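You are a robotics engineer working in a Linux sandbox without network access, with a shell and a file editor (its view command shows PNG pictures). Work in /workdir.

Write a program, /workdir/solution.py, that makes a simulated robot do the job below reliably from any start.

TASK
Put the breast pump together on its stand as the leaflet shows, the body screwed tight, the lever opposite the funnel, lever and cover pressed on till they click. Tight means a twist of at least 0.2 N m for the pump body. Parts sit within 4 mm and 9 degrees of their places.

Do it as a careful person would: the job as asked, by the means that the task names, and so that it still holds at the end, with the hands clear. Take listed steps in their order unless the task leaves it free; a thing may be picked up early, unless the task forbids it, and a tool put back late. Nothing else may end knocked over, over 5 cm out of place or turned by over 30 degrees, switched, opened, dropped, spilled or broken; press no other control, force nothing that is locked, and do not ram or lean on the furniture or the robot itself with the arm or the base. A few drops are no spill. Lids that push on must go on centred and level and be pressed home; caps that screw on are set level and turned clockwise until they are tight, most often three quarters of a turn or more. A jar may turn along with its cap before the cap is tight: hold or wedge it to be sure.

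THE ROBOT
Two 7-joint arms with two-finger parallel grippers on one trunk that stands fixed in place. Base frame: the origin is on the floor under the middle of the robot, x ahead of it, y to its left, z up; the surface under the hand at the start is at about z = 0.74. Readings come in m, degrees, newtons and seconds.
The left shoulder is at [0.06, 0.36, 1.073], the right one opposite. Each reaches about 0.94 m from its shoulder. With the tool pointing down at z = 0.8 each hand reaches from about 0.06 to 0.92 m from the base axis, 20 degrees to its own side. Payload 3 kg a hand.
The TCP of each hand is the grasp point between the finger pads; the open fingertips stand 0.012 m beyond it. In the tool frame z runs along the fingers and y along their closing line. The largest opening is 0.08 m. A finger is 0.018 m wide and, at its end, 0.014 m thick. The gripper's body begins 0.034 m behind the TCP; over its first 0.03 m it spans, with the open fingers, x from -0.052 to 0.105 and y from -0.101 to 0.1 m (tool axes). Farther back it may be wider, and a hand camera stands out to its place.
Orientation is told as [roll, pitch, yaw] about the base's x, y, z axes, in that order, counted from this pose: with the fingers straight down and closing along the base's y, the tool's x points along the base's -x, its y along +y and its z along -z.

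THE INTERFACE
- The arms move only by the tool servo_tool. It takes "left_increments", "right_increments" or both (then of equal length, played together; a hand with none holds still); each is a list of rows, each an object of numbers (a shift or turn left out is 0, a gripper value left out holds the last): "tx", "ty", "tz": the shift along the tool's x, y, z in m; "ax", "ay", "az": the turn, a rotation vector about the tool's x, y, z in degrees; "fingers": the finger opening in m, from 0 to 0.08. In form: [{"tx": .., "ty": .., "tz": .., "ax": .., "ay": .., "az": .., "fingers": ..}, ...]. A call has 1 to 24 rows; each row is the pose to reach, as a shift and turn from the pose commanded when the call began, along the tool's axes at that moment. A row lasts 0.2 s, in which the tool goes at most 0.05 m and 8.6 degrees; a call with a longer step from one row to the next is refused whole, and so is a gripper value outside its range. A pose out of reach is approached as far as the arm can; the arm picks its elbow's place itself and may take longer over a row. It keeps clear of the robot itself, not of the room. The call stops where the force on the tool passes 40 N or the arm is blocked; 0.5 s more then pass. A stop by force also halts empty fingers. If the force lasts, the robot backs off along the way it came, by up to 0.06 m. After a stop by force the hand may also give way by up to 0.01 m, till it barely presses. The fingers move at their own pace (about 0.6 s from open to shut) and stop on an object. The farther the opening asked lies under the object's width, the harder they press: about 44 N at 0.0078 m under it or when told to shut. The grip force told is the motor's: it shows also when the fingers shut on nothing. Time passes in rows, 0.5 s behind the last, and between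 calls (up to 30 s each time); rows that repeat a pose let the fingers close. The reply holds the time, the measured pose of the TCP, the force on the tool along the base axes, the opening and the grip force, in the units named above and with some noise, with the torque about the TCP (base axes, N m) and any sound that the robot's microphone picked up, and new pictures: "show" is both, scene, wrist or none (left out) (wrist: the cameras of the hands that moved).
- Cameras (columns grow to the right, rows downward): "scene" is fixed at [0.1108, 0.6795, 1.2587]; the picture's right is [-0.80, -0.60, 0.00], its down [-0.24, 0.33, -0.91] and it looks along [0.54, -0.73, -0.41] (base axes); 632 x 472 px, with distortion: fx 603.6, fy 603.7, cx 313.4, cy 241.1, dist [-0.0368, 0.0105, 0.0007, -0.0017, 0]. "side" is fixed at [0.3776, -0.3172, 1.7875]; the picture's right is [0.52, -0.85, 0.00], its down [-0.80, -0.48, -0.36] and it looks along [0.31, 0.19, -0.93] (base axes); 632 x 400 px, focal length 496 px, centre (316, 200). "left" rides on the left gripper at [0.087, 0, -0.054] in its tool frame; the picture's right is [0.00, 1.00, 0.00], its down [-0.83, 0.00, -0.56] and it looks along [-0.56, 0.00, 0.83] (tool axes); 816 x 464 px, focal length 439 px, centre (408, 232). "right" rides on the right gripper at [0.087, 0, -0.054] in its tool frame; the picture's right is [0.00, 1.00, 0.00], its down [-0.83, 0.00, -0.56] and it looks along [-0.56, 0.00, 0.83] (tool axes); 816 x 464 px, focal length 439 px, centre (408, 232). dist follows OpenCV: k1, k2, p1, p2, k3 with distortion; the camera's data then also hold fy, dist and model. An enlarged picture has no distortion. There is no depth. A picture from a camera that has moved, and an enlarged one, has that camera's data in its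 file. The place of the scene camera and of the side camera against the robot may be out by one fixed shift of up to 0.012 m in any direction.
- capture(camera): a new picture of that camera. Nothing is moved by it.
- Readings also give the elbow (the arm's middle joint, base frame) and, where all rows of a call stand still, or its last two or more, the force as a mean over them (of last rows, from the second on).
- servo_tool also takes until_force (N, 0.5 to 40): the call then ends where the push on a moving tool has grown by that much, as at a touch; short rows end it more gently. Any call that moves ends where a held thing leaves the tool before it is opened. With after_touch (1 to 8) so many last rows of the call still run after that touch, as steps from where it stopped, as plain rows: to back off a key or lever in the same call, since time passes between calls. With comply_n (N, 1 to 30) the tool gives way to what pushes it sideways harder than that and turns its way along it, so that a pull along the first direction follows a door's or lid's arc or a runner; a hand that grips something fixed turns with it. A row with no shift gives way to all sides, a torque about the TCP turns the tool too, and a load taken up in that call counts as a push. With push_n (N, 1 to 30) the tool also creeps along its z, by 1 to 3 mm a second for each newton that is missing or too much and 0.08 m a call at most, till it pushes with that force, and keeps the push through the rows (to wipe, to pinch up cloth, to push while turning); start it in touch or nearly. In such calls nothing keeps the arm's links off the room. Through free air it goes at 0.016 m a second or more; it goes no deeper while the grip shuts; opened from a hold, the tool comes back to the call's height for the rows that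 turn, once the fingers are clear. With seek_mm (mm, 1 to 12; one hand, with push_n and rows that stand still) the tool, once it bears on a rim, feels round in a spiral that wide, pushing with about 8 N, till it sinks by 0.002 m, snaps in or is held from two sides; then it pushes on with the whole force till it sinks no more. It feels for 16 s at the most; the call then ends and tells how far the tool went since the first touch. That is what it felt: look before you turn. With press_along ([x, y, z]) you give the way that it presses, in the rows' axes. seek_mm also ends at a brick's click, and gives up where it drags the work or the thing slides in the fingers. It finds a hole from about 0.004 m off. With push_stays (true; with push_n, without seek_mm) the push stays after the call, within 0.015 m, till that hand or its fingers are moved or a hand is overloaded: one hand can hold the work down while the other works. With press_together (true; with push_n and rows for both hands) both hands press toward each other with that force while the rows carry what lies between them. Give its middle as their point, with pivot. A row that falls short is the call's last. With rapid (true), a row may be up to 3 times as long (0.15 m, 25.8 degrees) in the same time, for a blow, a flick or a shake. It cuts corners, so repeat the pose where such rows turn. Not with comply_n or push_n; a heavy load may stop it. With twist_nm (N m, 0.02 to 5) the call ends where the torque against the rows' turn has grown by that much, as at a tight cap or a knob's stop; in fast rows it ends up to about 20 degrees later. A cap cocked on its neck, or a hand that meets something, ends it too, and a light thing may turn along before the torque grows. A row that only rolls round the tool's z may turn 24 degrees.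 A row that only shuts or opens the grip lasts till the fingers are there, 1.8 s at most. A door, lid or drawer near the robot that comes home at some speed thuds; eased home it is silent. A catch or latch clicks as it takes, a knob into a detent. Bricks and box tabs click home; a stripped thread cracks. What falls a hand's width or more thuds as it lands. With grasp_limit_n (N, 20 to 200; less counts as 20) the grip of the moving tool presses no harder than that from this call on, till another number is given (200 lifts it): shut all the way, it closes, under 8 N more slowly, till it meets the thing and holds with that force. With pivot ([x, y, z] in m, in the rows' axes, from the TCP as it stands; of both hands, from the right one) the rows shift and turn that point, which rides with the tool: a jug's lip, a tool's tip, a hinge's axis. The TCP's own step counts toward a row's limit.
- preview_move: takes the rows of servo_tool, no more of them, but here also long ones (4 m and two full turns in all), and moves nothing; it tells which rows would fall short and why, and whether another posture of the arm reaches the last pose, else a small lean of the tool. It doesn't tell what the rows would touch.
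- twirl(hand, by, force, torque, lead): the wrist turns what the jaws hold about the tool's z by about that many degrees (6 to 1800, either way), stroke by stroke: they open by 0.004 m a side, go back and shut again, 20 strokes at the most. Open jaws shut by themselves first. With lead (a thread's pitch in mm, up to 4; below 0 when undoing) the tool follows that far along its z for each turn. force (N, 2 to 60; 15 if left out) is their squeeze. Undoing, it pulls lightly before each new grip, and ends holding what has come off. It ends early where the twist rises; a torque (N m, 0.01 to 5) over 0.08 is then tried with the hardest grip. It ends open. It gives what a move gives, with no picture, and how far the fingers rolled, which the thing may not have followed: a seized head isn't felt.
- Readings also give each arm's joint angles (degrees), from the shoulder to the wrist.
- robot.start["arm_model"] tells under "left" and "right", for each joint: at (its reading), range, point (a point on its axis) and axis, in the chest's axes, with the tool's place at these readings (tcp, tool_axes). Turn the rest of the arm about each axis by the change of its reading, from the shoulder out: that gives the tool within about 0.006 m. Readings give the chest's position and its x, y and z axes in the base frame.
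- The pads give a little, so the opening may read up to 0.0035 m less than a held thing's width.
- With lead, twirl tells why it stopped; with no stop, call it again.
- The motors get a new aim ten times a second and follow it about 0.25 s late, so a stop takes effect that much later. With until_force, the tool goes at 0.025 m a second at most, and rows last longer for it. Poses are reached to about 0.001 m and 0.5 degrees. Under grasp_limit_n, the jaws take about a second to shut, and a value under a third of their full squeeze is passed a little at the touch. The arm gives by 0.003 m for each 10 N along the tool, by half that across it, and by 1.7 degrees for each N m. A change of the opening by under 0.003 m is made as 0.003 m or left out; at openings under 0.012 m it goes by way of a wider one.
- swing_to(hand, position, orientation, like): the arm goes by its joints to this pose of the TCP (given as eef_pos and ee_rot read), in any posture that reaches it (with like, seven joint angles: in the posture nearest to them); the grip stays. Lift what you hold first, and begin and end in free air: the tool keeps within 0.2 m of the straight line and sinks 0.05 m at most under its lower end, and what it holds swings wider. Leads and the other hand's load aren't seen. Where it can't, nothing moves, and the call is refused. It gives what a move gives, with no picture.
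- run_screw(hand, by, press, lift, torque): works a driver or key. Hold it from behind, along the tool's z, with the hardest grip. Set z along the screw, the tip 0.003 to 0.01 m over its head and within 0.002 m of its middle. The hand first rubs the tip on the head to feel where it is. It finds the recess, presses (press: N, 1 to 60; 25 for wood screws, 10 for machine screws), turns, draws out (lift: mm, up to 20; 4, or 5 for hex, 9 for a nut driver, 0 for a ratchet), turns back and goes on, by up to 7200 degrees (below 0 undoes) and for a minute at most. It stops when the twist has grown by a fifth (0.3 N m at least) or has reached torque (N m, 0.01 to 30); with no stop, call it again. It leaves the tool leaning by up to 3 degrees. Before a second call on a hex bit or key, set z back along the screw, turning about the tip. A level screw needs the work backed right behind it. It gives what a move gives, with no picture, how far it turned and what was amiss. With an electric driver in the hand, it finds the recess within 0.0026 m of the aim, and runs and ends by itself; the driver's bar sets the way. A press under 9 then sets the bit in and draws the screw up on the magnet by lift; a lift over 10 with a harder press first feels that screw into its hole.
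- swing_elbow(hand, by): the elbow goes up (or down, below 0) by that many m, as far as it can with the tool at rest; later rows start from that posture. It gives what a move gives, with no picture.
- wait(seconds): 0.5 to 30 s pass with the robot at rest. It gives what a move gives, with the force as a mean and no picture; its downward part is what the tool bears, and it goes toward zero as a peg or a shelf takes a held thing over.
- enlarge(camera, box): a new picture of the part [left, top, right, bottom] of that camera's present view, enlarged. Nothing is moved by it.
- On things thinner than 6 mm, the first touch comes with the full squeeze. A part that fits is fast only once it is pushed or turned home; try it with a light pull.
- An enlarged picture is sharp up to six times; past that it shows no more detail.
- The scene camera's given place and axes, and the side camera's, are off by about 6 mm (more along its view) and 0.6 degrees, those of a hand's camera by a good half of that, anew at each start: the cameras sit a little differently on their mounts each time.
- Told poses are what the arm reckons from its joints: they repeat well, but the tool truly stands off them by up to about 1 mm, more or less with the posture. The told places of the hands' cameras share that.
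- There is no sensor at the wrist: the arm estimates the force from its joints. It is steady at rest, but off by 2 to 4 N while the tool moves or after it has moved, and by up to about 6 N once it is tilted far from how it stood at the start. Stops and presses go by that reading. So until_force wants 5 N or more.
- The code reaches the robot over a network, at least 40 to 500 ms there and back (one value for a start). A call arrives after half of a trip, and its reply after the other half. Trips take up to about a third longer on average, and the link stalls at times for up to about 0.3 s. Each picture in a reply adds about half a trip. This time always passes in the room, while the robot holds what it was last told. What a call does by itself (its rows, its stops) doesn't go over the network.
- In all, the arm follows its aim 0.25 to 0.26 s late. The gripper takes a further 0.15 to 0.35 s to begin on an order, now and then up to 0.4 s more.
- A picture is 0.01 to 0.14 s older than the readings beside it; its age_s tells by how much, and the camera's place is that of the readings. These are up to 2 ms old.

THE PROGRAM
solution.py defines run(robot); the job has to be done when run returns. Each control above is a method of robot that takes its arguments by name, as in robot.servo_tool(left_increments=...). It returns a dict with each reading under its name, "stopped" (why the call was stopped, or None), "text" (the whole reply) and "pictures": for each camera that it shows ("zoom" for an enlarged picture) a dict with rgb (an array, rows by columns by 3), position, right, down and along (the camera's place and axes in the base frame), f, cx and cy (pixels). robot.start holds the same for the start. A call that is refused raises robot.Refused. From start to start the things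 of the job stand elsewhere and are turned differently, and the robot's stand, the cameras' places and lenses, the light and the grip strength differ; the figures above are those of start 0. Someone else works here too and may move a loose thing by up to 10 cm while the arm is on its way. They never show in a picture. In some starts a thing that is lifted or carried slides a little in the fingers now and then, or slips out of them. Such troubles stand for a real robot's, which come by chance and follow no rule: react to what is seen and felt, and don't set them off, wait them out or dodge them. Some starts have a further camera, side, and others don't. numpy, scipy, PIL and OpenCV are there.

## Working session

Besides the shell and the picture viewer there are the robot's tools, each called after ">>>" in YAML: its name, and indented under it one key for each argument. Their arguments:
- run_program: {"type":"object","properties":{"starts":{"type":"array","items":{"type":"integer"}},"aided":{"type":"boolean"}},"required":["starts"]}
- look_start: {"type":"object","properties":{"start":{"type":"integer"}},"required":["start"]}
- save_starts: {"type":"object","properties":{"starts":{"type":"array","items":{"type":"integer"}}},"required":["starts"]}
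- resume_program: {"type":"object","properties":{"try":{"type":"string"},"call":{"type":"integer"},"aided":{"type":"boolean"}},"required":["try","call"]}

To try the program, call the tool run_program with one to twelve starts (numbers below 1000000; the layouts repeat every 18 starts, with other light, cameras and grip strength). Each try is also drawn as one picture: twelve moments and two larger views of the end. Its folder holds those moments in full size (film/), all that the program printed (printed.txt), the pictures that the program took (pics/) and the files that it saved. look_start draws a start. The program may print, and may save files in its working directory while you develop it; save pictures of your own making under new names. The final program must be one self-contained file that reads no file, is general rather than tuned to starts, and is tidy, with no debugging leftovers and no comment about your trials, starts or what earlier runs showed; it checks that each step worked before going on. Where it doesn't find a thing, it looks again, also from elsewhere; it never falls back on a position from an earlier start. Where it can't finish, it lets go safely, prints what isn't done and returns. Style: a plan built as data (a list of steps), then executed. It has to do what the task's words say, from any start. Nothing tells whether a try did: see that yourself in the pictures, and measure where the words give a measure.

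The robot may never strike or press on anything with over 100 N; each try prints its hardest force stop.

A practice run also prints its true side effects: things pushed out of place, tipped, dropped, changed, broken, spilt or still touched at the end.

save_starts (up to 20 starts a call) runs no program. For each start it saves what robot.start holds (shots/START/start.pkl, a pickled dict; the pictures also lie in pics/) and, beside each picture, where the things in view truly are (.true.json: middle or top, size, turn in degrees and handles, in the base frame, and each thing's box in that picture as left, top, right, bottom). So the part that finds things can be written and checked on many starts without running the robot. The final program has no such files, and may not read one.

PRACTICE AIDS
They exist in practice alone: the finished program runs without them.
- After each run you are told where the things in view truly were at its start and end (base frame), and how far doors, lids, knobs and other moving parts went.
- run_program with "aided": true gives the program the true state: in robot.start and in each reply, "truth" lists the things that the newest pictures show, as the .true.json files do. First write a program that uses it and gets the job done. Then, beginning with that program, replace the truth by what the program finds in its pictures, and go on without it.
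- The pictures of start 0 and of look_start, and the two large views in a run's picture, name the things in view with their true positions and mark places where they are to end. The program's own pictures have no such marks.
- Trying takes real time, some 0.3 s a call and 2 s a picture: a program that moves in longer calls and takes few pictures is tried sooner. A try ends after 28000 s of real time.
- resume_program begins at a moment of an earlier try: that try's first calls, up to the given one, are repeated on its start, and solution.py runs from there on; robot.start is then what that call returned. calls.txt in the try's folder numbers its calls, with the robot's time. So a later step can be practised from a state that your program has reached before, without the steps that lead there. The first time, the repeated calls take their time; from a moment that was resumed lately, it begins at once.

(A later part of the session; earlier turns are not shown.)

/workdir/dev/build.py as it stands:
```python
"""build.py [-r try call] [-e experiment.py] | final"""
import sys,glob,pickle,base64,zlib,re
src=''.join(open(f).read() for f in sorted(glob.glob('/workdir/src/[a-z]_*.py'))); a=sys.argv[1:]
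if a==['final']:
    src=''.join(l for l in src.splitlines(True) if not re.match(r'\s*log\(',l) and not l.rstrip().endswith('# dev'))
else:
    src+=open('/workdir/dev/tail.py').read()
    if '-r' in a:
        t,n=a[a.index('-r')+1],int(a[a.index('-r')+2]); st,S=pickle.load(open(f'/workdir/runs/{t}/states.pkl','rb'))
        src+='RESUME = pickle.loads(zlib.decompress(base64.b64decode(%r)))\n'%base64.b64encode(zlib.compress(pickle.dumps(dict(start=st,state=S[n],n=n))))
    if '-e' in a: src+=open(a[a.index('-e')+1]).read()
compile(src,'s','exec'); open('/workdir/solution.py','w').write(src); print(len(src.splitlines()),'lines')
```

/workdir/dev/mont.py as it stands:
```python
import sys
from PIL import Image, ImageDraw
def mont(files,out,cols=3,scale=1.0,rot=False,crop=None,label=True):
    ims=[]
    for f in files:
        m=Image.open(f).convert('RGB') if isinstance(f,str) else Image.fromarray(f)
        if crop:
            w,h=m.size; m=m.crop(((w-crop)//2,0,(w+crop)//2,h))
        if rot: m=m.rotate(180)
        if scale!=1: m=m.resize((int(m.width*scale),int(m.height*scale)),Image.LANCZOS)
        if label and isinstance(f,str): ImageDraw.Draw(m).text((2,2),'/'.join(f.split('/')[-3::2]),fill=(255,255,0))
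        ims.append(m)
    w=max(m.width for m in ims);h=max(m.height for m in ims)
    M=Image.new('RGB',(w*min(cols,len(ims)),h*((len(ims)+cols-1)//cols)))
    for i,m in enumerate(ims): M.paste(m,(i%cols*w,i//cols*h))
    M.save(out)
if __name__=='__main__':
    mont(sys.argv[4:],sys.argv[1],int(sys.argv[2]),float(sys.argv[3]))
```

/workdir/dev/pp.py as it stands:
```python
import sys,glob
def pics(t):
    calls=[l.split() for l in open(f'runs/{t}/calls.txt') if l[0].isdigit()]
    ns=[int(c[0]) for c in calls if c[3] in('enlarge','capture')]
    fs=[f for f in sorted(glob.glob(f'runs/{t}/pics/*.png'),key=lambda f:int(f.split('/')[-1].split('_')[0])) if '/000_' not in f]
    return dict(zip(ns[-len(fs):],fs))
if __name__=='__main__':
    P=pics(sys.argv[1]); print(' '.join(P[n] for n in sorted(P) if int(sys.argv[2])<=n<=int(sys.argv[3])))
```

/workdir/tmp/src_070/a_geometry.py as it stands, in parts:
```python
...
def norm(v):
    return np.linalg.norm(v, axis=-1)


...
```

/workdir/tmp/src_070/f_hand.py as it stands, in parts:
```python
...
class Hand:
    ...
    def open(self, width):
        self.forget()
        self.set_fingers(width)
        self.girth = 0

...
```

>>> run_program:
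  starts: [217,226,227,228,229,230,231,232,233,234,235,236]

```text
start 217: the program ran to its end; ended at 1009 s after 662 calls; force stops 0; side effects: none; picture: runs/070_start217/film.png
truly, at the start (base frame, m): pump stand middle [0.657, 0.159, 0.763], turned -88.0 degrees; collecting bottle middle [0.507, 0.123, 0.787], turned -21.0 degrees; pump valve middle [0.807, 0.15, 0.752], turned 40.0 degrees; pump diaphragm middle [0.655, 0.036, 0.752], turned -60.0 degrees; pump stem middle [0.555, 0.003, 0.763], turned 177.0 degrees; pump funnel middle [0.529, 0.221, 0.769], turned -48.0 degrees; funnel cushion middle [0.419, 0.23, 0.762], turned 173.0 degrees; pump body middle [0.782, -0.023, 0.76], turned -94.0 degrees; pump lever middle [0.711, -0.214, 0.764], turned 139.0 degrees; funnel cover middle [0.75, 0.463, 0.752], turned 76.0 degrees; lever post middle [0.646, -0.173, 0.787], turned -52.0 degrees; funnel block middle [0.61, 0.375, 0.751], turned -90.0 degrees
truly, at the end (base frame, m): pump stand middle [0.428, -0.099, 0.763], turned -149.0 degrees; collecting bottle middle [0.427, -0.098, 0.799], turned 158.0 degrees; pump valve middle [0.427, -0.098, 0.846], turned 162.0 degrees; pump diaphragm middle [0.428, -0.099, 0.909], turned -85.0 degrees; pump stem middle [0.428, -0.099, 0.924], turned 174.0 degrees; pump funnel middle [0.457, -0.043, 0.909], turned -28.0 degrees; funnel cushion middle [0.459, -0.037, 0.912], turned 133.0 degrees; pump body middle [0.436, -0.082, 0.873], turned -118.0 degrees; pump lever middle [0.418, -0.117, 0.878], turned -118.0 degrees; funnel cover middle [0.47, -0.018, 0.931], turned 78.0 degrees; funnel block middle [0.61, 0.375, 0.751], turned -90.0 degrees
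Setback: the left hand didn't get hold of a part
The pump is put together.

start 226: the program ran to its end; ended at 1141 s after 696 calls; force stops 0; side effects: none; picture: runs/070_start226/film.png
truly, at the start (base frame, m): pump stand middle [0.601, 0.091, 0.763], turned -91.0 degrees; collecting bottle middle [0.5, -0.166, 0.787], turned -172.0 degrees; pump valve middle [0.516, -0.043, 0.752], turned 58.0 degrees; pump diaphragm middle [0.615, -0.066, 0.752], turned -117.0 degrees; pump stem middle [0.638, -0.225, 0.763], turned 29.0 degrees; pump funnel middle [0.751, 0.355, 0.769], turned 90.0 degrees; funnel cushion middle [0.762, 0.271, 0.762], turned -154.0 degrees; pump body middle [0.764, 0.087, 0.76], turned -154.0 degrees; pump lever middle [0.721, -0.213, 0.76], turned -167.0 degrees; funnel cover middle [0.417, 0.173, 0.752], turned 3.0 degrees; funnel block middle [0.61, 0.275, 0.751], turned -90.0 degrees; lever post middle [0.747, -0.284, 0.787], turned -61.0 degrees
truly, at the end (base frame, m): pump stand middle [0.588, 0.067, 0.763], turned -91.0 degrees; collecting bottle middle [0.588, 0.067, 0.799], turned -153.0 degrees; pump valve middle [0.588, 0.067, 0.846], turned 64.0 degrees; pump diaphragm middle [0.588, 0.067, 0.909], turned -117.0 degrees; pump stem middle [0.588, 0.067, 0.924], turned 86.0 degrees; pump funnel middle [0.634, 0.109, 0.909], turned 91.0 degrees; funnel cushion middle [0.638, 0.113, 0.913], turned -128.0 degrees; pump body middle [0.602, 0.08, 0.873], turned -138.0 degrees; pump lever middle [0.573, 0.054, 0.878], turned -138.0 degrees; funnel cover middle [0.654, 0.128, 0.932], turned 12.0 degrees
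Setback: there is no room to hold the bottle
The pump is put together.

start 227: the program ran to its end; ended at 1205 s after 743 calls; force stops 1, the hardest at 40 N; side effects: none; picture: runs/070_start227/film.png
truly, at the start (base frame, m): pump stand middle [0.738, 0.095, 0.763], turned 86.0 degrees; collecting bottle middle [0.733, -0.019, 0.787], turned 59.0 degrees; pump valve middle [0.571, 0.258, 0.752], turned -47.0 degrees; pump diaphragm middle [0.465, -0.04, 0.752], turned -20.0 degrees; pump stem middle [0.664, -0.253, 0.763], turned -74.0 degrees; pump funnel middle [0.751, 0.252, 0.769], turned -34.0 degrees; funnel cushion middle [0.565, -0.048, 0.762], turned 46.0 degrees; pump body middle [0.899, 0.395, 0.76], turned 115.0 degrees; pump lever middle [0.853, -0.254, 0.761], turned -42.0 degrees; funnel cover middle [0.707, 0.496, 0.752], turned 141.0 degrees; lever post middle [0.74, -0.22, 0.787], turned -90.0 degrees; funnel block middle [0.66, 0.325, 0.751], turned -90.0 degrees
truly, at the end (base frame, m): pump stand middle [0.508, 0.103, 0.763], turned 56.0 degrees; collecting bottle middle [0.508, 0.102, 0.799], turned 43.0 degrees; pump valve middle [0.507, 0.103, 0.846], turned -91.0 degrees; pump diaphragm middle [0.508, 0.103, 0.909], turned 16.0 degrees; pump stem middle [0.508, 0.103, 0.924], turned -35.0 degrees; pump funnel middle [0.562, 0.134, 0.909], turned -12.0 degrees; funnel cushion middle [0.567, 0.136, 0.912], turned 102.0 degrees; pump body middle [0.523, 0.111, 0.873], turned -150.0 degrees; pump lever middle [0.49, 0.092, 0.878], turned -150.0 degrees; funnel cover middle [0.586, 0.147, 0.931], turned 112.0 degrees
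Setback: the stem isn't where it was
Setback: the cover can't be lined up
Setback: the cover can't be lined up
The pump is put together.

start 228: the program ran to its end; ended at 851 s after 546 calls; force stops 0; side effects: none; picture: runs/070_start228/film.png
truly, at the start (base frame, m): pump stand middle [0.681, 0.137, 0.763], turned 168.0 degrees; collecting bottle middle [0.686, -0.019, 0.787], turned -150.0 degrees; pump valve middle [0.697, 0.303, 0.752], turned -52.0 degrees; pump diaphragm middle [0.53, -0.052, 0.752], turned 70.0 degrees; pump stem middle [0.607, -0.216, 0.763], turned 88.0 degrees; pump funnel middle [0.442, 0.347, 0.769], turned -131.0 degrees; funnel cushion middle [0.769, 0.279, 0.762], turned 113.0 degrees; pump body middle [0.488, 0.041, 0.76], turned 9.0 degrees; pump lever middle [0.845, -0.143, 0.761], turned 178.0 degrees; funnel cover middle [0.621, 0.496, 0.752], turned 61.0 degrees; lever post middle [0.69, -0.22, 0.787], turned -90.0 degrees; funnel block middle [0.61, 0.325, 0.751], turned -90.0 degrees
truly, at the end (base frame, m): pump stand middle [0.377, -0.128, 0.763], turned 122.0 degrees; collecting bottle middle [0.378, -0.128, 0.799], turned -35.0 degrees; pump valve middle [0.378, -0.128, 0.846], turned 22.0 degrees; pump diaphragm middle [0.378, -0.128, 0.909], turned 80.0 degrees; pump stem middle [0.378, -0.128, 0.924], turned 63.0 degrees; pump funnel middle [0.43, -0.093, 0.909], turned -146.0 degrees; funnel cushion middle [0.435, -0.089, 0.912], turned 94.0 degrees; pump body middle [0.393, -0.118, 0.873], turned -146.0 degrees; pump lever middle [0.361, -0.14, 0.878], turned -146.0 degrees; funnel cover middle [0.453, -0.077, 0.931], turned 44.0 degrees; funnel block middle [0.61,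 0.325, 0.751], turned -90.0 degrees
The pump is put together.

start 229: the program ran to its end; ended at 1042 s after 635 calls; force stops 0; side effects: none; picture: runs/070_start229/film.png
truly, at the start (base frame, m): pump stand middle [0.673, 0.064, 0.763], turned -180.0 degrees; collecting bottle middle [0.544, -0.076, 0.787], turned 177.0 degrees; pump valve middle [0.636, 0.248, 0.752], turned 60.0 degrees; pump diaphragm middle [0.585, 0.182, 0.752], turned -89.0 degrees; pump stem middle [0.525, 0.081, 0.763], turned 100.0 degrees; pump funnel middle [0.816, 0.578, 0.769], turned 112.0 degrees; funnel cushion middle [0.439, 0.194, 0.762], turned 49.0 degrees; pump body middle [0.748, 0.273, 0.76], turned -11.0 degrees; pump lever middle [0.713, -0.171, 0.76], turned 4.0 degrees; funnel cover middle [0.759, 0.474, 0.752], turned -120.0 degrees; lever post middle [0.69, -0.07, 0.787], turned -90.0 degrees; funnel block middle [0.61, 0.475, 0.751], turned -90.0 degrees
truly, at the end (base frame, m): pump stand middle [0.394, 0.002, 0.763], turned 158.0 degrees; collecting bottle middle [0.393, 0.003, 0.799], turned -2.0 degrees; pump valve middle [0.394, 0.003, 0.846], turned 159.0 degrees; pump diaphragm middle [0.393, 0.003, 0.909], turned -108.0 degrees; pump stem middle [0.393, 0.002, 0.924], turned 84.0 degrees; pump funnel middle [0.337, -0.023, 0.909], turned -24.0 degrees; funnel cushion middle [0.332, -0.025, 0.913], turned -51.0 degrees; pump body middle [0.377, -0.005, 0.873], turned 25.0 degrees; pump lever middle [0.412, 0.012, 0.878], turned 24.0 degrees; funnel cover middle [0.312, -0.034, 0.932], turned 115.0 degrees; funnel block middle [0.61, 0.475, 0.751], turned -90.0 degrees
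Setback: the stem has slipped out of the fingers
The pump is put together.

start 230: the program ran to its end; ended at 930 s after 596 calls; force stops 0; side effects: none; picture: runs/070_start230/film.png
truly, at the start (base frame, m): pump stand middle [0.748, -0.083, 0.763], turned 104.0 degrees; collecting bottle middle [0.58, -0.013, 0.787], turned -83.0 degrees; pump valve middle [0.792, 0.046, 0.752], turned -7.0 degrees; pump diaphragm middle [0.453, 0.004, 0.752], turned 3.0 degrees; pump stem middle [0.452, -0.138, 0.763], turned -9.0 degrees; pump funnel middle [0.455, 0.38, 0.769], turned 1.0 degrees; funnel cushion middle [0.412, 0.132, 0.762], turned -56.0 degrees; pump body middle [0.617, 0.114, 0.76], turned 30.0 degrees; pump lever middle [0.881, -0.258, 0.761], turned 166.0 degrees; funnel cover middle [0.758, 0.294, 0.752], turned -48.0 degrees; lever post middle [0.69, -0.27, 0.787], turned -90.0 degrees; funnel block middle [0.61, 0.275, 0.751], turned -90.0 degrees
truly, at the end (base frame, m): pump stand middle [0.578, -0.152, 0.763], turned 126.0 degrees; collecting bottle middle [0.578, -0.151, 0.799], turned 138.0 degrees; pump valve middle [0.578, -0.152, 0.846], turned 178.0 degrees; pump diaphragm middle [0.578, -0.151, 0.909], turned -26.0 degrees; pump stem middle [0.578, -0.151, 0.924], turned -44.0 degrees; pump funnel middle [0.593, -0.091, 0.909], turned 5.0 degrees; funnel cushion middle [0.595, -0.085, 0.913], turned -4.0 degrees; pump body middle [0.582, -0.134, 0.873], turned -105.0 degrees; pump lever middle [0.573, -0.172, 0.878], turned -104.0 degrees; funnel cover middle [0.6, -0.064, 0.931], turned -30.0 degrees
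Setback: the right arm was stopped: out of reach
The pump is put together.

start 231: the program ran to its end; ended at 1504 s after 738 calls; force stops 0; side effects: none; picture: runs/070_start231/film.png
truly, at the start (base frame, m): pump stand middle [0.687, -0.054, 0.763], turned -152.0 degrees; collecting bottle middle [0.5, -0.259, 0.787], turned 24.0 degrees; pump valve middle [0.506, -0.08, 0.752], turned 74.0 degrees; pump diaphragm middle [0.462, -0.014, 0.752], turned 25.0 degrees; pump stem middle [0.692, -0.179, 0.763], turned -75.0 degrees; pump funnel middle [0.488, 0.101, 0.769], turned 149.0 degrees; funnel cushion middle [0.71, 0.205, 0.762], turned -59.0 degrees; pump body middle [0.737, 0.096, 0.76], turned 101.0 degrees; pump lever middle [0.827, -0.339, 0.761], turned 137.0 degrees; funnel cover middle [0.773, 0.335, 0.752], turned -59.0 degrees; funnel block middle [0.61, 0.225, 0.751], turned -90.0 degrees; lever post middle [0.69, -0.32, 0.787], turned -90.0 degrees; leaflet middle [0.947, 0.023, 0.873], turned -91.0 degrees
truly, at the end (base frame, m): pump stand middle [0.65, -0.038, 0.763], turned -145.0 degrees; collecting bottle middle [0.65, -0.038, 0.799], turned -150.0 degrees; pump valve middle [0.651, -0.038, 0.846], turned -105.0 degrees; pump diaphragm middle [0.65, -0.039, 0.909], turned -22.0 degrees; pump stem middle [0.65, -0.039, 0.924], turned -81.0 degrees; pump funnel middle [0.593, -0.062, 0.909], turned 131.0 degrees; funnel cushion middle [0.587, -0.064, 0.913], turned -174.0 degrees; pump body middle [0.634, -0.045, 0.873], turned 23.0 degrees; pump lever middle [0.669, -0.03, 0.878], turned 23.0 degrees; funnel cover middle [0.567, -0.071, 0.931], turned -160.0 degrees
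Setback: the left hand met something on its way to a part
Setback: the cushion has slipped out of the fingers
Setback: the cover has slipped out of the fingers
The pump is put together.

start 232: the program ran to its end; ended at 871 s after 584 calls; force stops 0; side effects: none; picture: runs/070_start232/film.png
truly, at the start (base frame, m): pump stand middle [0.761, -0.072, 0.763], turned 145.0 degrees; collecting bottle middle [0.614, -0.285, 0.787], turned 13.0 degrees; pump valve middle [0.623, 0.033, 0.752], turned -104.0 degrees; pump diaphragm middle [0.487, -0.072, 0.752], turned -18.0 degrees; pump stem middle [0.604, -0.128, 0.763], turned -83.0 degrees; pump funnel middle [0.528, 0.09, 0.769], turned 100.0 degrees; funnel cushion middle [0.562, 0.191, 0.762], turned 152.0 degrees; pump body middle [0.861, 0.343, 0.76], turned 162.0 degrees; pump lever middle [0.742, -0.374, 0.761], turned -7.0 degrees; funnel cover middle [0.799, 0.095, 0.752], turned -49.0 degrees; funnel block middle [0.66, 0.275, 0.751], turned -90.0 degrees; lever post middle [0.74, -0.27, 0.787], turned -90.0 degrees
truly, at the end (base frame, m): pump stand middle [0.399, 0.028, 0.763], turned 153.0 degrees; collecting bottle middle [0.399, 0.029, 0.799], turned 67.0 degrees; pump valve middle [0.399, 0.029, 0.846], turned -111.0 degrees; pump diaphragm middle [0.399, 0.028, 0.909], turned -27.0 degrees; pump stem middle [0.399, 0.028, 0.924], turned -38.0 degrees; pump funnel middle [0.435, 0.079, 0.909], turned 156.0 degrees; funnel cushion middle [0.438, 0.084, 0.913], turned -145.0 degrees; pump body middle [0.41, 0.044, 0.873], turned -126.0 degrees; pump lever middle [0.387, 0.012, 0.878], turned -125.0 degrees; funnel cover middle [0.451, 0.102, 0.932], turned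 -38.0 degrees
The pump is put together.

start 233: the program ran to its end; ended at 841 s after 567 calls; force stops 0; side effects: none; picture: runs/070_start233/film.png
truly, at the start (base frame, m): pump stand middle [0.629, 0.116, 0.763], turned 104.0 degrees; collecting bottle middle [0.64, -0.012, 0.787], turned 143.0 degrees; pump valve middle [0.506, 0.024, 0.752], turned 88.0 degrees; pump diaphragm middle [0.766, 0.0, 0.752], turned -116.0 degrees; pump stem middle [0.614, -0.104, 0.763], turned -114.0 degrees; pump funnel middle [0.513, 0.413, 0.769], turned -135.0 degrees; funnel cushion middle [0.626, 0.231, 0.762], turned 11.0 degrees; pump body middle [0.777, 0.271, 0.76], turned -41.0 degrees; pump lever middle [0.804, -0.127, 0.761], turned -95.0 degrees; funnel cover middle [0.783, 0.432, 0.752], turned -159.0 degrees; funnel block middle [0.61, 0.375, 0.751], turned -90.0 degrees; lever post middle [0.69, -0.17, 0.787], turned -90.0 degrees
truly, at the end (base frame, m): pump stand middle [0.45, -0.138, 0.763], turned 51.0 degrees; collecting bottle middle [0.45, -0.137, 0.799], turned 157.0 degrees; pump valve middle [0.45, -0.137, 0.846], turned 101.0 degrees; pump diaphragm middle [0.451, -0.138, 0.909], turned -170.0 degrees; pump stem middle [0.45, -0.138, 0.924], turned -159.0 degrees; pump funnel middle [0.492, -0.091, 0.909], turned -156.0 degrees; funnel cushion middle [0.496, -0.087, 0.913], turned 23.0 degrees; pump body middle [0.462, -0.124, 0.873], turned -132.0 degrees; pump lever middle [0.436, -0.152, 0.878], turned -132.0 degrees; funnel cover middle [0.51, -0.071, 0.932], turned -165.0 degrees; funnel block middle [0.61, 0.375, 0.751], turned -90.0 degrees
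The pump is put together.

start 234: the program ran to its end; ended at 1009 s after 554 calls; force stops 0; side effects: none; picture: runs/070_start234/film.png
truly, at the start (base frame, m): pump stand middle [0.569, -0.15, 0.763], turned 167.0 degrees; collecting bottle middle [0.724, 0.051, 0.787], turned 54.0 degrees; pump valve middle [0.85, -0.23, 0.752], turned 178.0 degrees; pump diaphragm middle [0.608, -0.032, 0.752], turned 180.0 degrees; pump stem middle [0.672, -0.267, 0.763], turned -176.0 degrees; pump funnel middle [0.78, 0.315, 0.769], turned -69.0 degrees; funnel cushion middle [0.727, 0.204, 0.762], turned 60.0 degrees; pump body middle [0.748, -0.177, 0.76], turned -119.0 degrees; pump lever middle [0.849, -0.37, 0.761], turned -96.0 degrees; funnel cover middle [0.508, 0.129, 0.752], turned -120.0 degrees; funnel block middle [0.61, 0.175, 0.751], turned -90.0 degrees; leaflet middle [0.962, 0.033, 0.873], turned -90.0 degrees; lever post middle [0.69, -0.37, 0.787], turned -90.0 degrees
truly, at the end (base frame, m): pump stand middle [0.431, -0.041, 0.763], turned 137.0 degrees; collecting bottle middle [0.43, -0.041, 0.799], turned 4.0 degrees; pump valve middle [0.431, -0.041, 0.846], turned -107.0 degrees; pump diaphragm middle [0.43, -0.04, 0.909], turned 174.0 degrees; pump stem middle [0.43, -0.04, 0.924], turned -156.0 degrees; pump funnel middle [0.371, -0.062, 0.909], turned -160.0 degrees; funnel cushion middle [0.366, -0.064, 0.912], turned -24.0 degrees; pump body middle [0.413, -0.047, 0.873], turned 20.0 degrees; pump lever middle [0.45, -0.034, 0.878], turned 20.0 degrees; funnel cover middle [0.345, -0.072, 0.931], turned 135.0 degrees
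The pump is put together.

start 235: the program ran to its end; ended at 932 s after 542 calls; force stops 0; side effects: none; picture: runs/070_start235/film.png
truly, at the start (base frame, m): pump stand middle [0.657, 0.158, 0.763], turned -88.0 degrees; collecting bottle middle [0.507, 0.123, 0.787], turned -21.0 degrees; pump valve middle [0.807, 0.15, 0.752], turned 40.0 degrees; pump diaphragm middle [0.655, 0.035, 0.752], turned -60.0 degrees; pump stem middle [0.555, 0.003, 0.763], turned 177.0 degrees; pump funnel middle [0.529, 0.221, 0.769], turned -48.0 degrees; funnel cushion middle [0.419, 0.23, 0.762], turned 173.0 degrees; pump body middle [0.782, -0.024, 0.76], turned -94.0 degrees; pump lever middle [0.711, -0.214, 0.764], turned 139.0 degrees; funnel cover middle [0.75, 0.462, 0.752], turned 76.0 degrees; lever post middle [0.646, -0.173, 0.787], turned -52.0 degrees; funnel block middle [0.61, 0.375, 0.751], turned -90.0 degrees
truly, at the end (base frame, m): pump stand middle [0.401, -0.051, 0.763], turned -148.0 degrees; collecting bottle middle [0.401, -0.05, 0.799], turned -118.0 degrees; pump valve middle [0.401, -0.05, 0.846], turned -152.0 degrees; pump diaphragm middle [0.401, -0.051, 0.909], turned -52.0 degrees; pump stem middle [0.401, -0.051, 0.924], turned -154.0 degrees; pump funnel middle [0.412, 0.011, 0.909], turned 12.0 degrees; funnel cushion middle [0.413, 0.017, 0.913], turned 159.0 degrees; pump body middle [0.404, -0.032, 0.873], turned -100.0 degrees; pump lever middle [0.398, -0.07, 0.878], turned -99.0 degrees; funnel cover middle [0.417, 0.039, 0.931], turned 92.0 degrees; funnel block middle [0.61, 0.375, 0.751], turned -90.0 degrees
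The pump is put together.

start 236: the program ran to its end; ended at 999 s after 552 calls; force stops 0; side effects: none; picture: runs/070_start236/film.png
truly, at the start (base frame, m): pump stand middle [0.492, 0.101, 0.763], turned 111.0 degrees; collecting bottle middle [0.644, 0.15, 0.787], turned 149.0 degrees; pump valve middle [0.728, 0.253, 0.752], turned -12.0 degrees; pump diaphragm middle [0.499, -0.082, 0.752], turned 104.0 degrees; pump stem middle [0.584, -0.123, 0.763], turned -49.0 degrees; pump funnel middle [0.42, 0.238, 0.769], turned 3.0 degrees; funnel cushion middle [0.709, 0.364, 0.762], turned 21.0 degrees; pump body middle [0.504, 0.385, 0.76], turned -93.0 degrees; pump lever middle [0.729, -0.025, 0.761], turned 77.0 degrees; funnel cover middle [0.774, 0.116, 0.752], turned 98.0 degrees; funnel block middle [0.61, 0.325, 0.751], turned -90.0 degrees; lever post middle [0.69, -0.22, 0.787], turned -90.0 degrees
truly, at the end (base frame, m): pump stand middle [0.491, 0.1, 0.763], turned 111.0 degrees; collecting bottle middle [0.491, 0.1, 0.799], turned 120.0 degrees; pump valve middle [0.49, 0.099, 0.846], turned -71.0 degrees; pump diaphragm middle [0.491, 0.1, 0.909], turned 101.0 degrees; pump stem middle [0.491, 0.099, 0.924], turned -46.0 degrees; pump funnel middle [0.538, 0.14, 0.909], turned 9.0 degrees; funnel cushion middle [0.543, 0.144, 0.913], turned 4.0 degrees; pump body middle [0.505, 0.111, 0.873], turned -140.0 degrees; pump lever middle [0.475, 0.086, 0.878], turned -139.0 degrees; funnel cover middle [0.559, 0.158, 0.932], turned 91.0 degrees; funnel block middle [0.61, 0.325, 0.751], turned -90.0 degrees
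The pump is put together.
```

```bash
cd /workdir && cat > dev/cs.py <<'EOF'
import sys
calls=[l.split() for l in open(f'runs/{sys.argv[1]}/calls.txt') if l[0].isdigit()]
s=''
for c in calls[int(sys.argv[2]):]:
    n=int(c[0])
    if n%10==0: s+=f'\n{n} {c[1]}s ' if n%50==0 else ' '
    s+={'servo_tool':'.','swing_to':'S','capture':'C','enlarge':'z','wait':'w'}[c[3]]
print(s)
EOF
python3 dev/cs.py 070_start227 549; python3 dev/cs.py 070_start226 149; python3 dev/cs.py 070_start230 49
```

```text
550 871.8s z.S.S..... z.z.....z. .....S.zzS .Cz.....zS .S.....z.z
600 954.0s .z.......S .S.S.....z .......S.S .......S.C ..CS.CS.CS
650 1032.8s .CS.CS.CS. CS.CS.CS.C S.CS.Cz... ..zS..S... ..z.z.....
700 1133.0s ...z...... S.zz..S... .......... ..S.zzS.zz S.S.

150 224.9s z......zzS .S...zz.zz ....zz...z zS.S..z... ......S.z.
200 298.1s ........S. z......... S.z....... ..S.z..... ....S.z...
250 395.1s .......z.. ........S. ..C..CS.CS .CS.CS.CS. CS.CS.CS.C
300 461.0s S.CS.CS.S. z......... S.z....... ..S.z..... ....S.z...
350 585.5s ......S.z. .........z ...S...... ........S. ..z.......
400 664.9s .S..z..... ....S.z... .......z.. .S........ ......S.zz
450 757.2s S...z..... ..zS..Cz.. ...z...S.. zz.zz....z z...zzS.Cz
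500 823.3s .....z.S.. zz.zz....z z...zzS.Cz .....z.S.. S..zz.....
550 906.6s .zzS.S..S. .zz.zz.... .......zzS .Cz.....zS .S.....z.z
600 987.0s .....z.... ..S.zzS.Cz .....zS.S. ....z.z... ..z......S
650 1061.3s .zzS..Cz.. ...z.S.S.. ...z.z.... .........S .zzS.S.

50 82.3s zS.......C z..Cz..... z..S..zz.z z.....zz.. .zzS.Cz...
100 137.6s ..zS.S.S.. zz.zz..... zz.....zzS .S.Cz..... z.....S.zz
150 220.9s ......zzS. S.S..zz.zz .....zz... zzS.S.z... ......S.z.
200 296.0s .......S.. z......... S.z....... ..S.z..... ...S..z...
250 389.4s ......S.z. ..S....... ......S... z......... S.z.......
300 469.9s ..S.z...S. .......... ..S.zzS..S .z.......z .S.Cz.....
350 555.1s z.S.S..zz. zz...zz... zzS.S..Cz. ....z.S.S. .zz.zz....
400 629.9s zz...zzS.S .Cz.....z. S.S..zz... ...zzS.S.. S..zz.zz..
450 712.2s .......... .zzS.Cz... ..zS...... .......... .z.z......
500 786.0s z........S .zzS.Cz... ..zS.S.... ..z.z....z .......S.z
550 858.0s zS.Cz..... zS.S...... z.z....... .......S.z zS.S.
```

```bash
cd /workdir && rm -f tmp/a.png; python3 dev/mont.py tmp/a.png 3 0.62 $(python3 dev/pp.py 070_start227 582 622) $(python3 dev/pp.py 070_start227 676 694)
```

```text
(no output)
```

View /workdir/tmp/a.png

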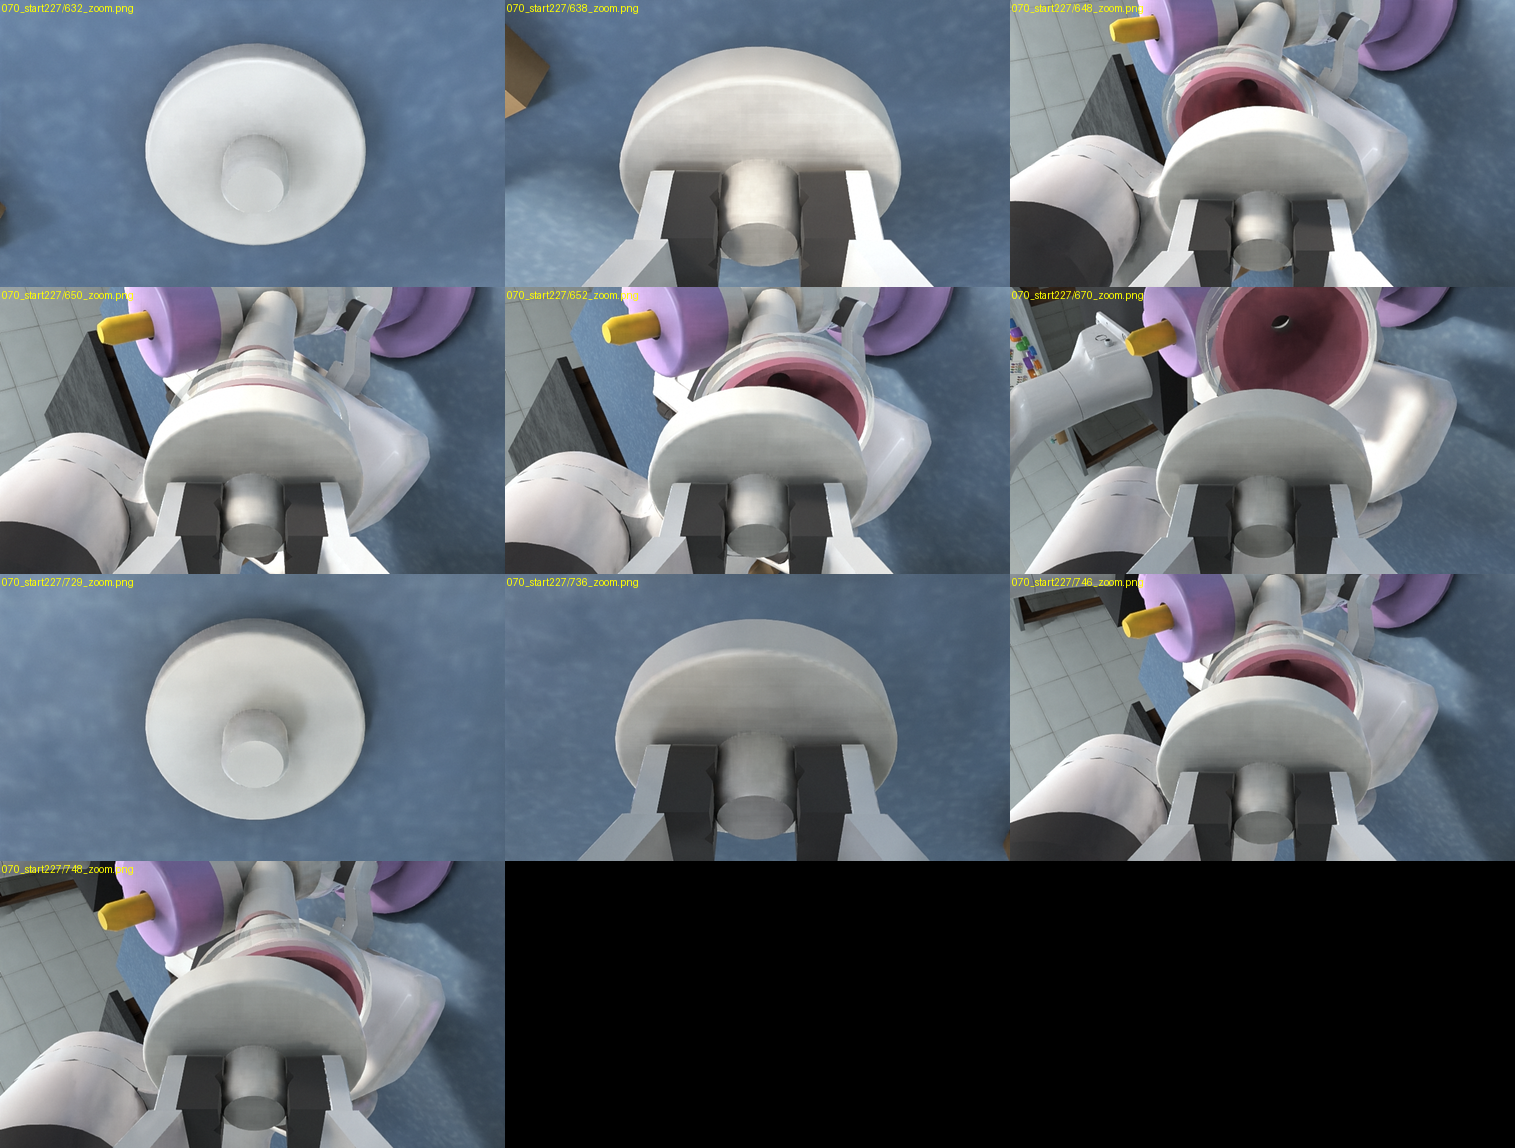

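```bash
cd /workdir && python3 dev/build.py && cat dev/sum.sh
```

```text
2322 lines
#!/bin/bash
for d in $(ls -d /workdir/runs/$1_start* | sort -t t -k3 -n); do echo "== $(basename $d) $(grep -c STEP $d/log.txt) $(tail -1 $d/log.txt)"; grep -B${2:-0} "SETBACK\|Error" $d/log.txt | cut -c1-200 | head -${3:-8}; done
```

>>> run_program:
  starts: [226,227,230,231,237,238]

```text
start 226: the program ran to its end; ended at 1140 s after 686 calls; force stops 0; side effects: none; picture: runs/071_start226/film.png
truly, at the start (base frame, m): pump stand middle [0.601, 0.091, 0.763], turned -91.0 degrees; collecting bottle middle [0.5, -0.166, 0.787], turned -172.0 degrees; pump valve middle [0.516, -0.043, 0.752], turned 58.0 degrees; pump diaphragm middle [0.615, -0.066, 0.752], turned -117.0 degrees; pump stem middle [0.638, -0.225, 0.763], turned 29.0 degrees; pump funnel middle [0.751, 0.355, 0.769], turned 90.0 degrees; funnel cushion middle [0.762, 0.271, 0.762], turned -154.0 degrees; pump body middle [0.764, 0.087, 0.76], turned -154.0 degrees; pump lever middle [0.721, -0.213, 0.76], turned -167.0 degrees; funnel cover middle [0.417, 0.173, 0.752], turned 3.0 degrees; funnel block middle [0.61, 0.275, 0.751], turned -90.0 degrees; lever post middle [0.747, -0.284, 0.787], turned -61.0 degrees
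truly, at the end (base frame, m): pump stand middle [0.586, 0.066, 0.763], turned -92.0 degrees; collecting bottle middle [0.586, 0.066, 0.799], turned -152.0 degrees; pump valve middle [0.586, 0.066, 0.846], turned 69.0 degrees; pump diaphragm middle [0.586, 0.066, 0.909], turned -118.0 degrees; pump stem middle [0.586, 0.066, 0.924], turned 86.0 degrees; pump funnel middle [0.633, 0.108, 0.909], turned 112.0 degrees; funnel cushion middle [0.638, 0.111, 0.912], turned -136.0 degrees; pump body middle [0.6, 0.078, 0.873], turned -139.0 degrees; pump lever middle [0.57, 0.053, 0.878], turned -140.0 degrees; funnel cover middle [0.655, 0.126, 0.931], turned -13.0 degrees
Setback: a place is out of the left arm's reach
Setback: a place is out of the left arm's reach
Setback: the cover isn't where it was
The pump is put together.

start 227: the program ran to its end; ended at 901 s after 588 calls; force stops 0; side effects: none; picture: runs/071_start227/film.png
truly, at the start (base frame, m): pump stand middle [0.738, 0.095, 0.763], turned 86.0 degrees; collecting bottle middle [0.733, -0.019, 0.787], turned 59.0 degrees; pump valve middle [0.571, 0.258, 0.752], turned -47.0 degrees; pump diaphragm middle [0.465, -0.04, 0.752], turned -20.0 degrees; pump stem middle [0.664, -0.253, 0.763], turned -74.0 degrees; pump funnel middle [0.751, 0.252, 0.769], turned -34.0 degrees; funnel cushion middle [0.565, -0.048, 0.762], turned 46.0 degrees; pump body middle [0.899, 0.395, 0.76], turned 115.0 degrees; pump lever middle [0.853, -0.254, 0.761], turned -42.0 degrees; funnel cover middle [0.707, 0.496, 0.752], turned 141.0 degrees; lever post middle [0.74, -0.22, 0.787], turned -90.0 degrees; funnel block middle [0.66, 0.325, 0.751], turned -90.0 degrees
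truly, at the end (base frame, m): pump stand middle [0.517, 0.11, 0.763], turned 63.0 degrees; collecting bottle middle [0.518, 0.11, 0.799], turned 52.0 degrees; pump valve middle [0.518, 0.111, 0.846], turned -87.0 degrees; pump diaphragm middle [0.518, 0.11, 0.909], turned 24.0 degrees; pump stem middle [0.519, 0.11, 0.924], turned -78.0 degrees; pump funnel middle [0.566, 0.151, 0.909], turned -2.0 degrees; funnel cushion middle [0.57, 0.154, 0.913], turned 115.0 degrees; pump body middle [0.532, 0.122, 0.873], turned -140.0 degrees; pump lever middle [0.502, 0.097, 0.878], turned -139.0 degrees; funnel cover middle [0.587, 0.169, 0.931], turned 128.0 degrees
The pump is put together.

start 230: the program ran to its end; ended at 997 s after 643 calls; force stops 0; side effects: none; picture: runs/071_start230/film.png
truly, at the start (base frame, m): pump stand middle [0.748, -0.083, 0.763], turned 104.0 degrees; collecting bottle middle [0.58, -0.013, 0.787], turned -83.0 degrees; pump valve middle [0.792, 0.046, 0.752], turned -7.0 degrees; pump diaphragm middle [0.453, 0.004, 0.752], turned 3.0 degrees; pump stem middle [0.452, -0.138, 0.763], turned -9.0 degrees; pump funnel middle [0.455, 0.38, 0.769], turned 1.0 degrees; funnel cushion middle [0.412, 0.132, 0.762], turned -56.0 degrees; pump body middle [0.617, 0.114, 0.76], turned 30.0 degrees; pump lever middle [0.881, -0.258, 0.761], turned 166.0 degrees; funnel cover middle [0.758, 0.294, 0.752], turned -48.0 degrees; lever post middle [0.69, -0.27, 0.787], turned -90.0 degrees; funnel block middle [0.61, 0.275, 0.751], turned -90.0 degrees
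truly, at the end (base frame, m): pump stand middle [0.576, -0.147, 0.763], turned 125.0 degrees; collecting bottle middle [0.576, -0.147, 0.799], turned 148.0 degrees; pump valve middle [0.577, -0.147, 0.846], turned -172.0 degrees; pump diaphragm middle [0.576, -0.146, 0.909], turned -18.0 degrees; pump stem middle [0.577, -0.147, 0.924], turned -33.0 degrees; pump funnel middle [0.586, -0.085, 0.909], turned 11.0 degrees; funnel cushion middle [0.587, -0.079, 0.912], turned 10.0 degrees; pump body middle [0.579, -0.129, 0.873], turned -99.0 degrees; pump lever middle [0.574, -0.167, 0.878], turned -97.0 degrees; funnel cover middle [0.59, -0.057, 0.931], turned -27.0 degrees
Setback: the stand has slipped out of the fingers
The pump is put together.

start 231: the program ran to its end; ended at 1201 s after 618 calls; force stops 1, the hardest at 40 N; side effects: none; picture: runs/071_start231/film.png
truly, at the start (base frame, m): pump stand middle [0.687, -0.054, 0.763], turned -152.0 degrees; collecting bottle middle [0.5, -0.259, 0.787], turned 24.0 degrees; pump valve middle [0.506, -0.08, 0.752], turned 74.0 degrees; pump diaphragm middle [0.462, -0.014, 0.752], turned 25.0 degrees; pump stem middle [0.692, -0.179, 0.763], turned -75.0 degrees; pump funnel middle [0.488, 0.101, 0.769], turned 149.0 degrees; funnel cushion middle [0.71, 0.205, 0.762], turned -59.0 degrees; pump body middle [0.737, 0.096, 0.76], turned 101.0 degrees; pump lever middle [0.827, -0.339, 0.761], turned 137.0 degrees; funnel cover middle [0.773, 0.335, 0.752], turned -59.0 degrees; funnel block middle [0.61, 0.225, 0.751], turned -90.0 degrees; lever post middle [0.69, -0.32, 0.787], turned -90.0 degrees; leaflet middle [0.947, 0.023, 0.873], turned -91.0 degrees
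truly, at the end (base frame, m): pump stand middle [0.65, -0.039, 0.763], turned -145.0 degrees; collecting bottle middle [0.649, -0.039, 0.799], turned -164.0 degrees; pump valve middle [0.65, -0.039, 0.846], turned -94.0 degrees; pump diaphragm middle [0.649, -0.039, 0.909], turned -23.0 degrees; pump stem middle [0.649, -0.039, 0.924], turned -68.0 degrees; pump funnel middle [0.592, -0.062, 0.909], turned 119.0 degrees; funnel cushion middle [0.587, -0.065, 0.913], turned -140.0 degrees; pump body middle [0.633, -0.046, 0.873], turned 22.0 degrees; pump lever middle [0.669, -0.031, 0.878], turned 22.0 degrees; funnel cover middle [0.566, -0.072, 0.932], turned -166.0 degrees
Setback: the lever has slipped out of the fingers
The pump is put together.

start 237: the program ran to its end; ended at 1197 s after 790 calls; force stops 0; side effects: none; picture: runs/071_start237/film.png
truly, at the start (base frame, m): pump stand middle [0.714, 0.13, 0.763], turned 4.0 degrees; collecting bottle middle [0.75, -0.027, 0.787], turned 36.0 degrees; pump valve middle [0.548, 0.036, 0.752], turned 42.0 degrees; pump diaphragm middle [0.845, 0.08, 0.752], turned -118.0 degrees; pump stem middle [0.832, -0.061, 0.763], turned 165.0 degrees; pump funnel middle [0.581, 0.276, 0.769], turned 79.0 degrees; funnel cushion middle [0.555, 0.159, 0.762], turned -86.0 degrees; pump body middle [0.784, 0.286, 0.76], turned 146.0 degrees; pump lever middle [0.759, -0.154, 0.761], turned 80.0 degrees; funnel cover middle [0.815, 0.458, 0.752], turned -52.0 degrees; lever post middle [0.747, -0.243, 0.787], turned -85.0 degrees; funnel block middle [0.66, 0.325, 0.751], turned -90.0 degrees
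truly, at the end (base frame, m): pump stand middle [0.561, -0.131, 0.763], turned -26.0 degrees; collecting bottle middle [0.56, -0.13, 0.799], turned -157.0 degrees; pump valve middle [0.561, -0.13, 0.846], turned -155.0 degrees; pump diaphragm middle [0.561, -0.129, 0.909], turned -175.0 degrees; pump stem middle [0.561, -0.13, 0.924], turned -131.0 degrees; pump funnel middle [0.499, -0.142, 0.909], turned -31.0 degrees; funnel cushion middle [0.493, -0.143, 0.912], turned 148.0 degrees; pump body middle [0.543, -0.133, 0.873], turned 11.0 degrees; pump lever middle [0.581, -0.126, 0.878], turned 11.0 degrees; funnel cover middle [0.471, -0.147, 0.931], turned -176.0 degrees
Setback: the bottle isn't where it was
Setback: the valve has slipped out of the fingers
Setback: the lever has slipped out of the fingers
Setback: the lever has slipped out of the fingers
The pump is put together.

start 238: the program ran to its end; ended at 1115 s after 587 calls; force stops 1, the hardest at 40 N; side effects: none; picture: runs/071_start238/film.png
truly, at the start (base frame, m): pump stand middle [0.7, 0.1, 0.763], turned -90.0 degrees; collecting bottle middle [0.804, -0.067, 0.787], turned -112.0 degrees; pump valve middle [0.598, 0.014, 0.752], turned -170.0 degrees; pump diaphragm middle [0.693, -0.046, 0.752], turned -139.0 degrees; pump stem middle [0.521, -0.101, 0.763], turned -27.0 degrees; pump funnel middle [0.512, 0.175, 0.769], turned 134.0 degrees; funnel cushion middle [0.825, 0.099, 0.762], turned 129.0 degrees; pump body middle [0.812, 0.292, 0.76], turned -10.0 degrees; pump lever middle [0.49, -0.001, 0.761], turned -116.0 degrees; funnel cover middle [0.811, 0.413, 0.752], turned 79.0 degrees; lever post middle [0.74, -0.22, 0.787], turned -90.0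 degrees; funnel block middle [0.66, 0.325, 0.751], turned -90.0 degrees
truly, at the end (base frame, m): pump stand middle [0.612, 0.12, 0.763], turned -113.0 degrees; collecting bottle middle [0.612, 0.121, 0.799], turned 92.0 degrees; pump valve middle [0.612, 0.12, 0.846], turned -2.0 degrees; pump diaphragm middle [0.613, 0.121, 0.909], turned -122.0 degrees; pump stem middle [0.613, 0.121, 0.924], turned 14.0 degrees; pump funnel middle [0.557, 0.093, 0.909], turned 54.0 degrees; funnel cushion middle [0.551, 0.091, 0.913], turned -15.0 degrees; pump body middle [0.596, 0.112, 0.873], turned 26.0 degrees; pump lever middle [0.631, 0.13, 0.878], turned 26.0 degrees; funnel cover middle [0.532, 0.081, 0.932], turned -47.0 degrees
The pump is put together.
```

```bash
cd /workdir && grep -B8 "SETBACK a place" runs/071_start226/log.txt | cut -c1-200; grep "screw\|brace" runs/071_start226/log.txt | cut -c1-160; cat > dev/t63.py <<'EOF'
import glob,re,numpy as np,collections
D=collections.defaultdict(list)
for t in sorted(glob.glob('runs/06[16]_start*')+glob.glob('runs/05[1-4]_start*')+glob.glob('runs/071_start*')):
    name=None;laps=0
    for l in open(t+'/log.txt'):
        w=l.split()
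        if w[2:3]==['STEP']: name=w[4];laps=0
        m=re.search(r'measure \(([\d.]+)\) pump \[(.*?)\] \[(.*?)\]',l)
        if m and name in('funnel','cushion','cover'):
            D[name].append((float(m[1]),round(float(np.linalg.norm(np.array(m[2].split(),float))),1),round(float(np.linalg.norm(np.array(m[3].split(),float))),1),laps,t[5:],w[0])); laps+=1
for k,v in D.items():
    print(k,len(v),np.percentile([x[0] for x in v],[0,5,25,50,75]),collections.Counter(x[3] for x in v))
    print('  low',sorted(v)[:6])
    print('  big',sorted([x for x in v if x[3]],key=lambda x:-x[2])[:6])
    print('  first',sorted([x for x in v if not x[3]],key=lambda x:-x[2])[:6])
EOF
python3 dev/t63.py
```

```text
#476 760s seen [-1.03 0.62 0.59]
#482 769s watch right 0.414 (0.414 [0.64 -0.09 1.11] [0 -20.8 90.1])
#486 773s review funnel 0.577 (0.535) [-0.58 0.64 0.81] 0.993 v486.jpg
#486 773s STEP insert cushion 0
#486 773s fetch cushion left 1.82 0.0488 [-0 0 49.5] [0 -0 -1] (1.5 inf)
#490 781s inspect 0.823 [762 270.4 762.4] v490.jpg
#493 788s grip 21.1 48.8 [-0.11 0.12 -0.8] 26.9
#496 790s in hand 0.684 [-0.74 0.84 0.7] [0.14 -0.08 0.01] v496.jpg
#496 790s SETBACK a place is out of the left arm's reach
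#502 797s STEP insert cushion 1
#502 797s SETBACK a place is out of the left arm's reach
#179 257s STEP screw body 0
#179 257s screw 0 left 225 772
#258 401s brace left 225 0 4.14 [19.9] 4.14
#301 477s brace left 231 6 5.37 [15.4] 5.37
#461 736s brace right 130 -6 2.7 [61.1] 2.7
#570 926s brace right 130 -6 2.61 [67.5] 2.61
#655 1086s brace right 135 0 2.56 [90.4] 2.56
funnel 238 [0.53    0.58955 0.6335  0.661   0.68275] Counter({0: 80, 1: 79, 2: 79})
  low [(0.53, 0.2, 0.4, 0, '054_start164', '#618'), (0.555, 0.4, 0.1, 1, '054_start164', '#620'), (0.567, 0.9, 0.3, 2, '054_start164', '#626'), (0.568, 0.6, 0.1, 1, '053_start150', '#578'), (0.569, 0.7, 0.4, 2, '053_start150', '#584'), (0.57, 0.5, 0.7, 0, '053_start150', '#576')]
  big [(0.626, 2.0, 1.0, 2, '054_start192', '#531'), (0.654, 0.9, 0.9, 2, '071_start230', '#549'), (0.704, 0.6, 0.8, 2, '054_start163', '#465'), (0.576, 1.4, 0.7, 2, '051_start130', '#475'), (0.635, 0.6, 0.7, 2, '053_start158', '#499'), (0.701, 0.5, 0.6, 2, '051_start119', '#482')]
  first [(0.668, 1.6, 2.8, 0, '052_start140', '#555'), (0.663, 2.1, 1.3, 0, '054_start175', '#468'), (0.609, 1.2, 1.1, 0, '051_start130', '#467'), (0.618, 2.7, 1.1, 0, '053_start148', '#574'), (0.657, 1.1, 1.0, 0, '054_start161', '#469'), (0.631, 0.6, 0.9, 0, '052_start139', '#476')]
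cushion 251 [0.48   0.5105 0.5805 0.618  0.6535] Counter({0: 83, 1: 82, 2: 78, 3: 7, 4: 1})
  low [(0.48, 1.0, 0.7, 0, '051_start131', '#503'), (0.486, 1.6, 1.4, 2, '061_start184', '#585'), (0.488, 2.9, 0.9, 0, '053_start147', '#517'), (0.495, 0.9, 0.1, 1, '051_start131', '#505'), (0.496, 0.1, 0.1, 1, '054_start164', '#665'), (0.498, 0.4, 0.2, 0, '054_start164', '#663')]
  big [(0.518, 3.9, 3.4, 2, '071_start238', '#534'), (0.587, 2.4, 2.7, 2, '052_start145', '#619'), (0.564, 1.0, 1.7, 2, '052_start143', '#513'), (0.507, 1.1, 1.6, 3, '053_start154', '#674'), (0.565, 0.7, 1.5, 2, '053_start148', '#620'), (0.486, 1.6, 1.4, 2, '061_start184', '#585')]
  first [(0.514, 3.6, 1.5, 0, '053_start154', '#666'), (0.562, 1.6, 1.3, 0, '071_start226', '#577'), (0.504, 1.1, 1.2, 0, '066_start191', '#513'), (0.513, 2.3, 1.1, 0, '052_start137', '#511'), (0.643, 2.4, 1.1, 0, '071_start230', '#580'), (0.545, 1.5, 1.0, 0, '066_start197', '#819')]
cover 166 [0.455   0.55075 0.605   0.635   0.666  ] Counter({0: 79, 1: 79, 2: 4, 3: 3, 4: 1})
  low [(0.455, 4.4, 1.3, 0, '066_start191', '#550'), (0.479, 0.7, 0.1, 1, '071_start226', '#664'), (0.486, 1.6, 2.5, 1, '066_start191', '#552'), (0.492, 1.1, 0.2, 2, '066_start191', '#554'), (0.502, 1.5, 0.4, 0, '071_start226', '#662'), (0.526, 1.5, 0.4, 0, '052_start139', '#555')]
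  big [(0.486, 1.6, 2.5, 1, '066_start191', '#552'), (0.581, 1.9, 1.6, 3, '066_start191', '#565'), (0.605, 0.5, 0.9, 1, '051_start134', '#746'), (0.673, 1.2, 0.4, 1, '053_start154', '#707'), (0.59, 0.8, 0.4, 1, '053_start158', '#571'), (0.674, 0.5, 0.4, 1, '066_start188', '#547')]
  first [(0.455, 4.4, 1.3, 0, '066_start191', '#550'), (0.634, 1.6, 1.3, 0, '066_start201', '#645'), (0.572, 0.8, 1.1, 0, '054_start163', '#530'), (0.674, 1.6, 1.1, 0, '066_start195', '#742'), (0.653, 1.1, 1.0, 0, '053_start152', '#530'), (0.564, 1.1, 1.0, 0, '061_start181', '#529')]
```

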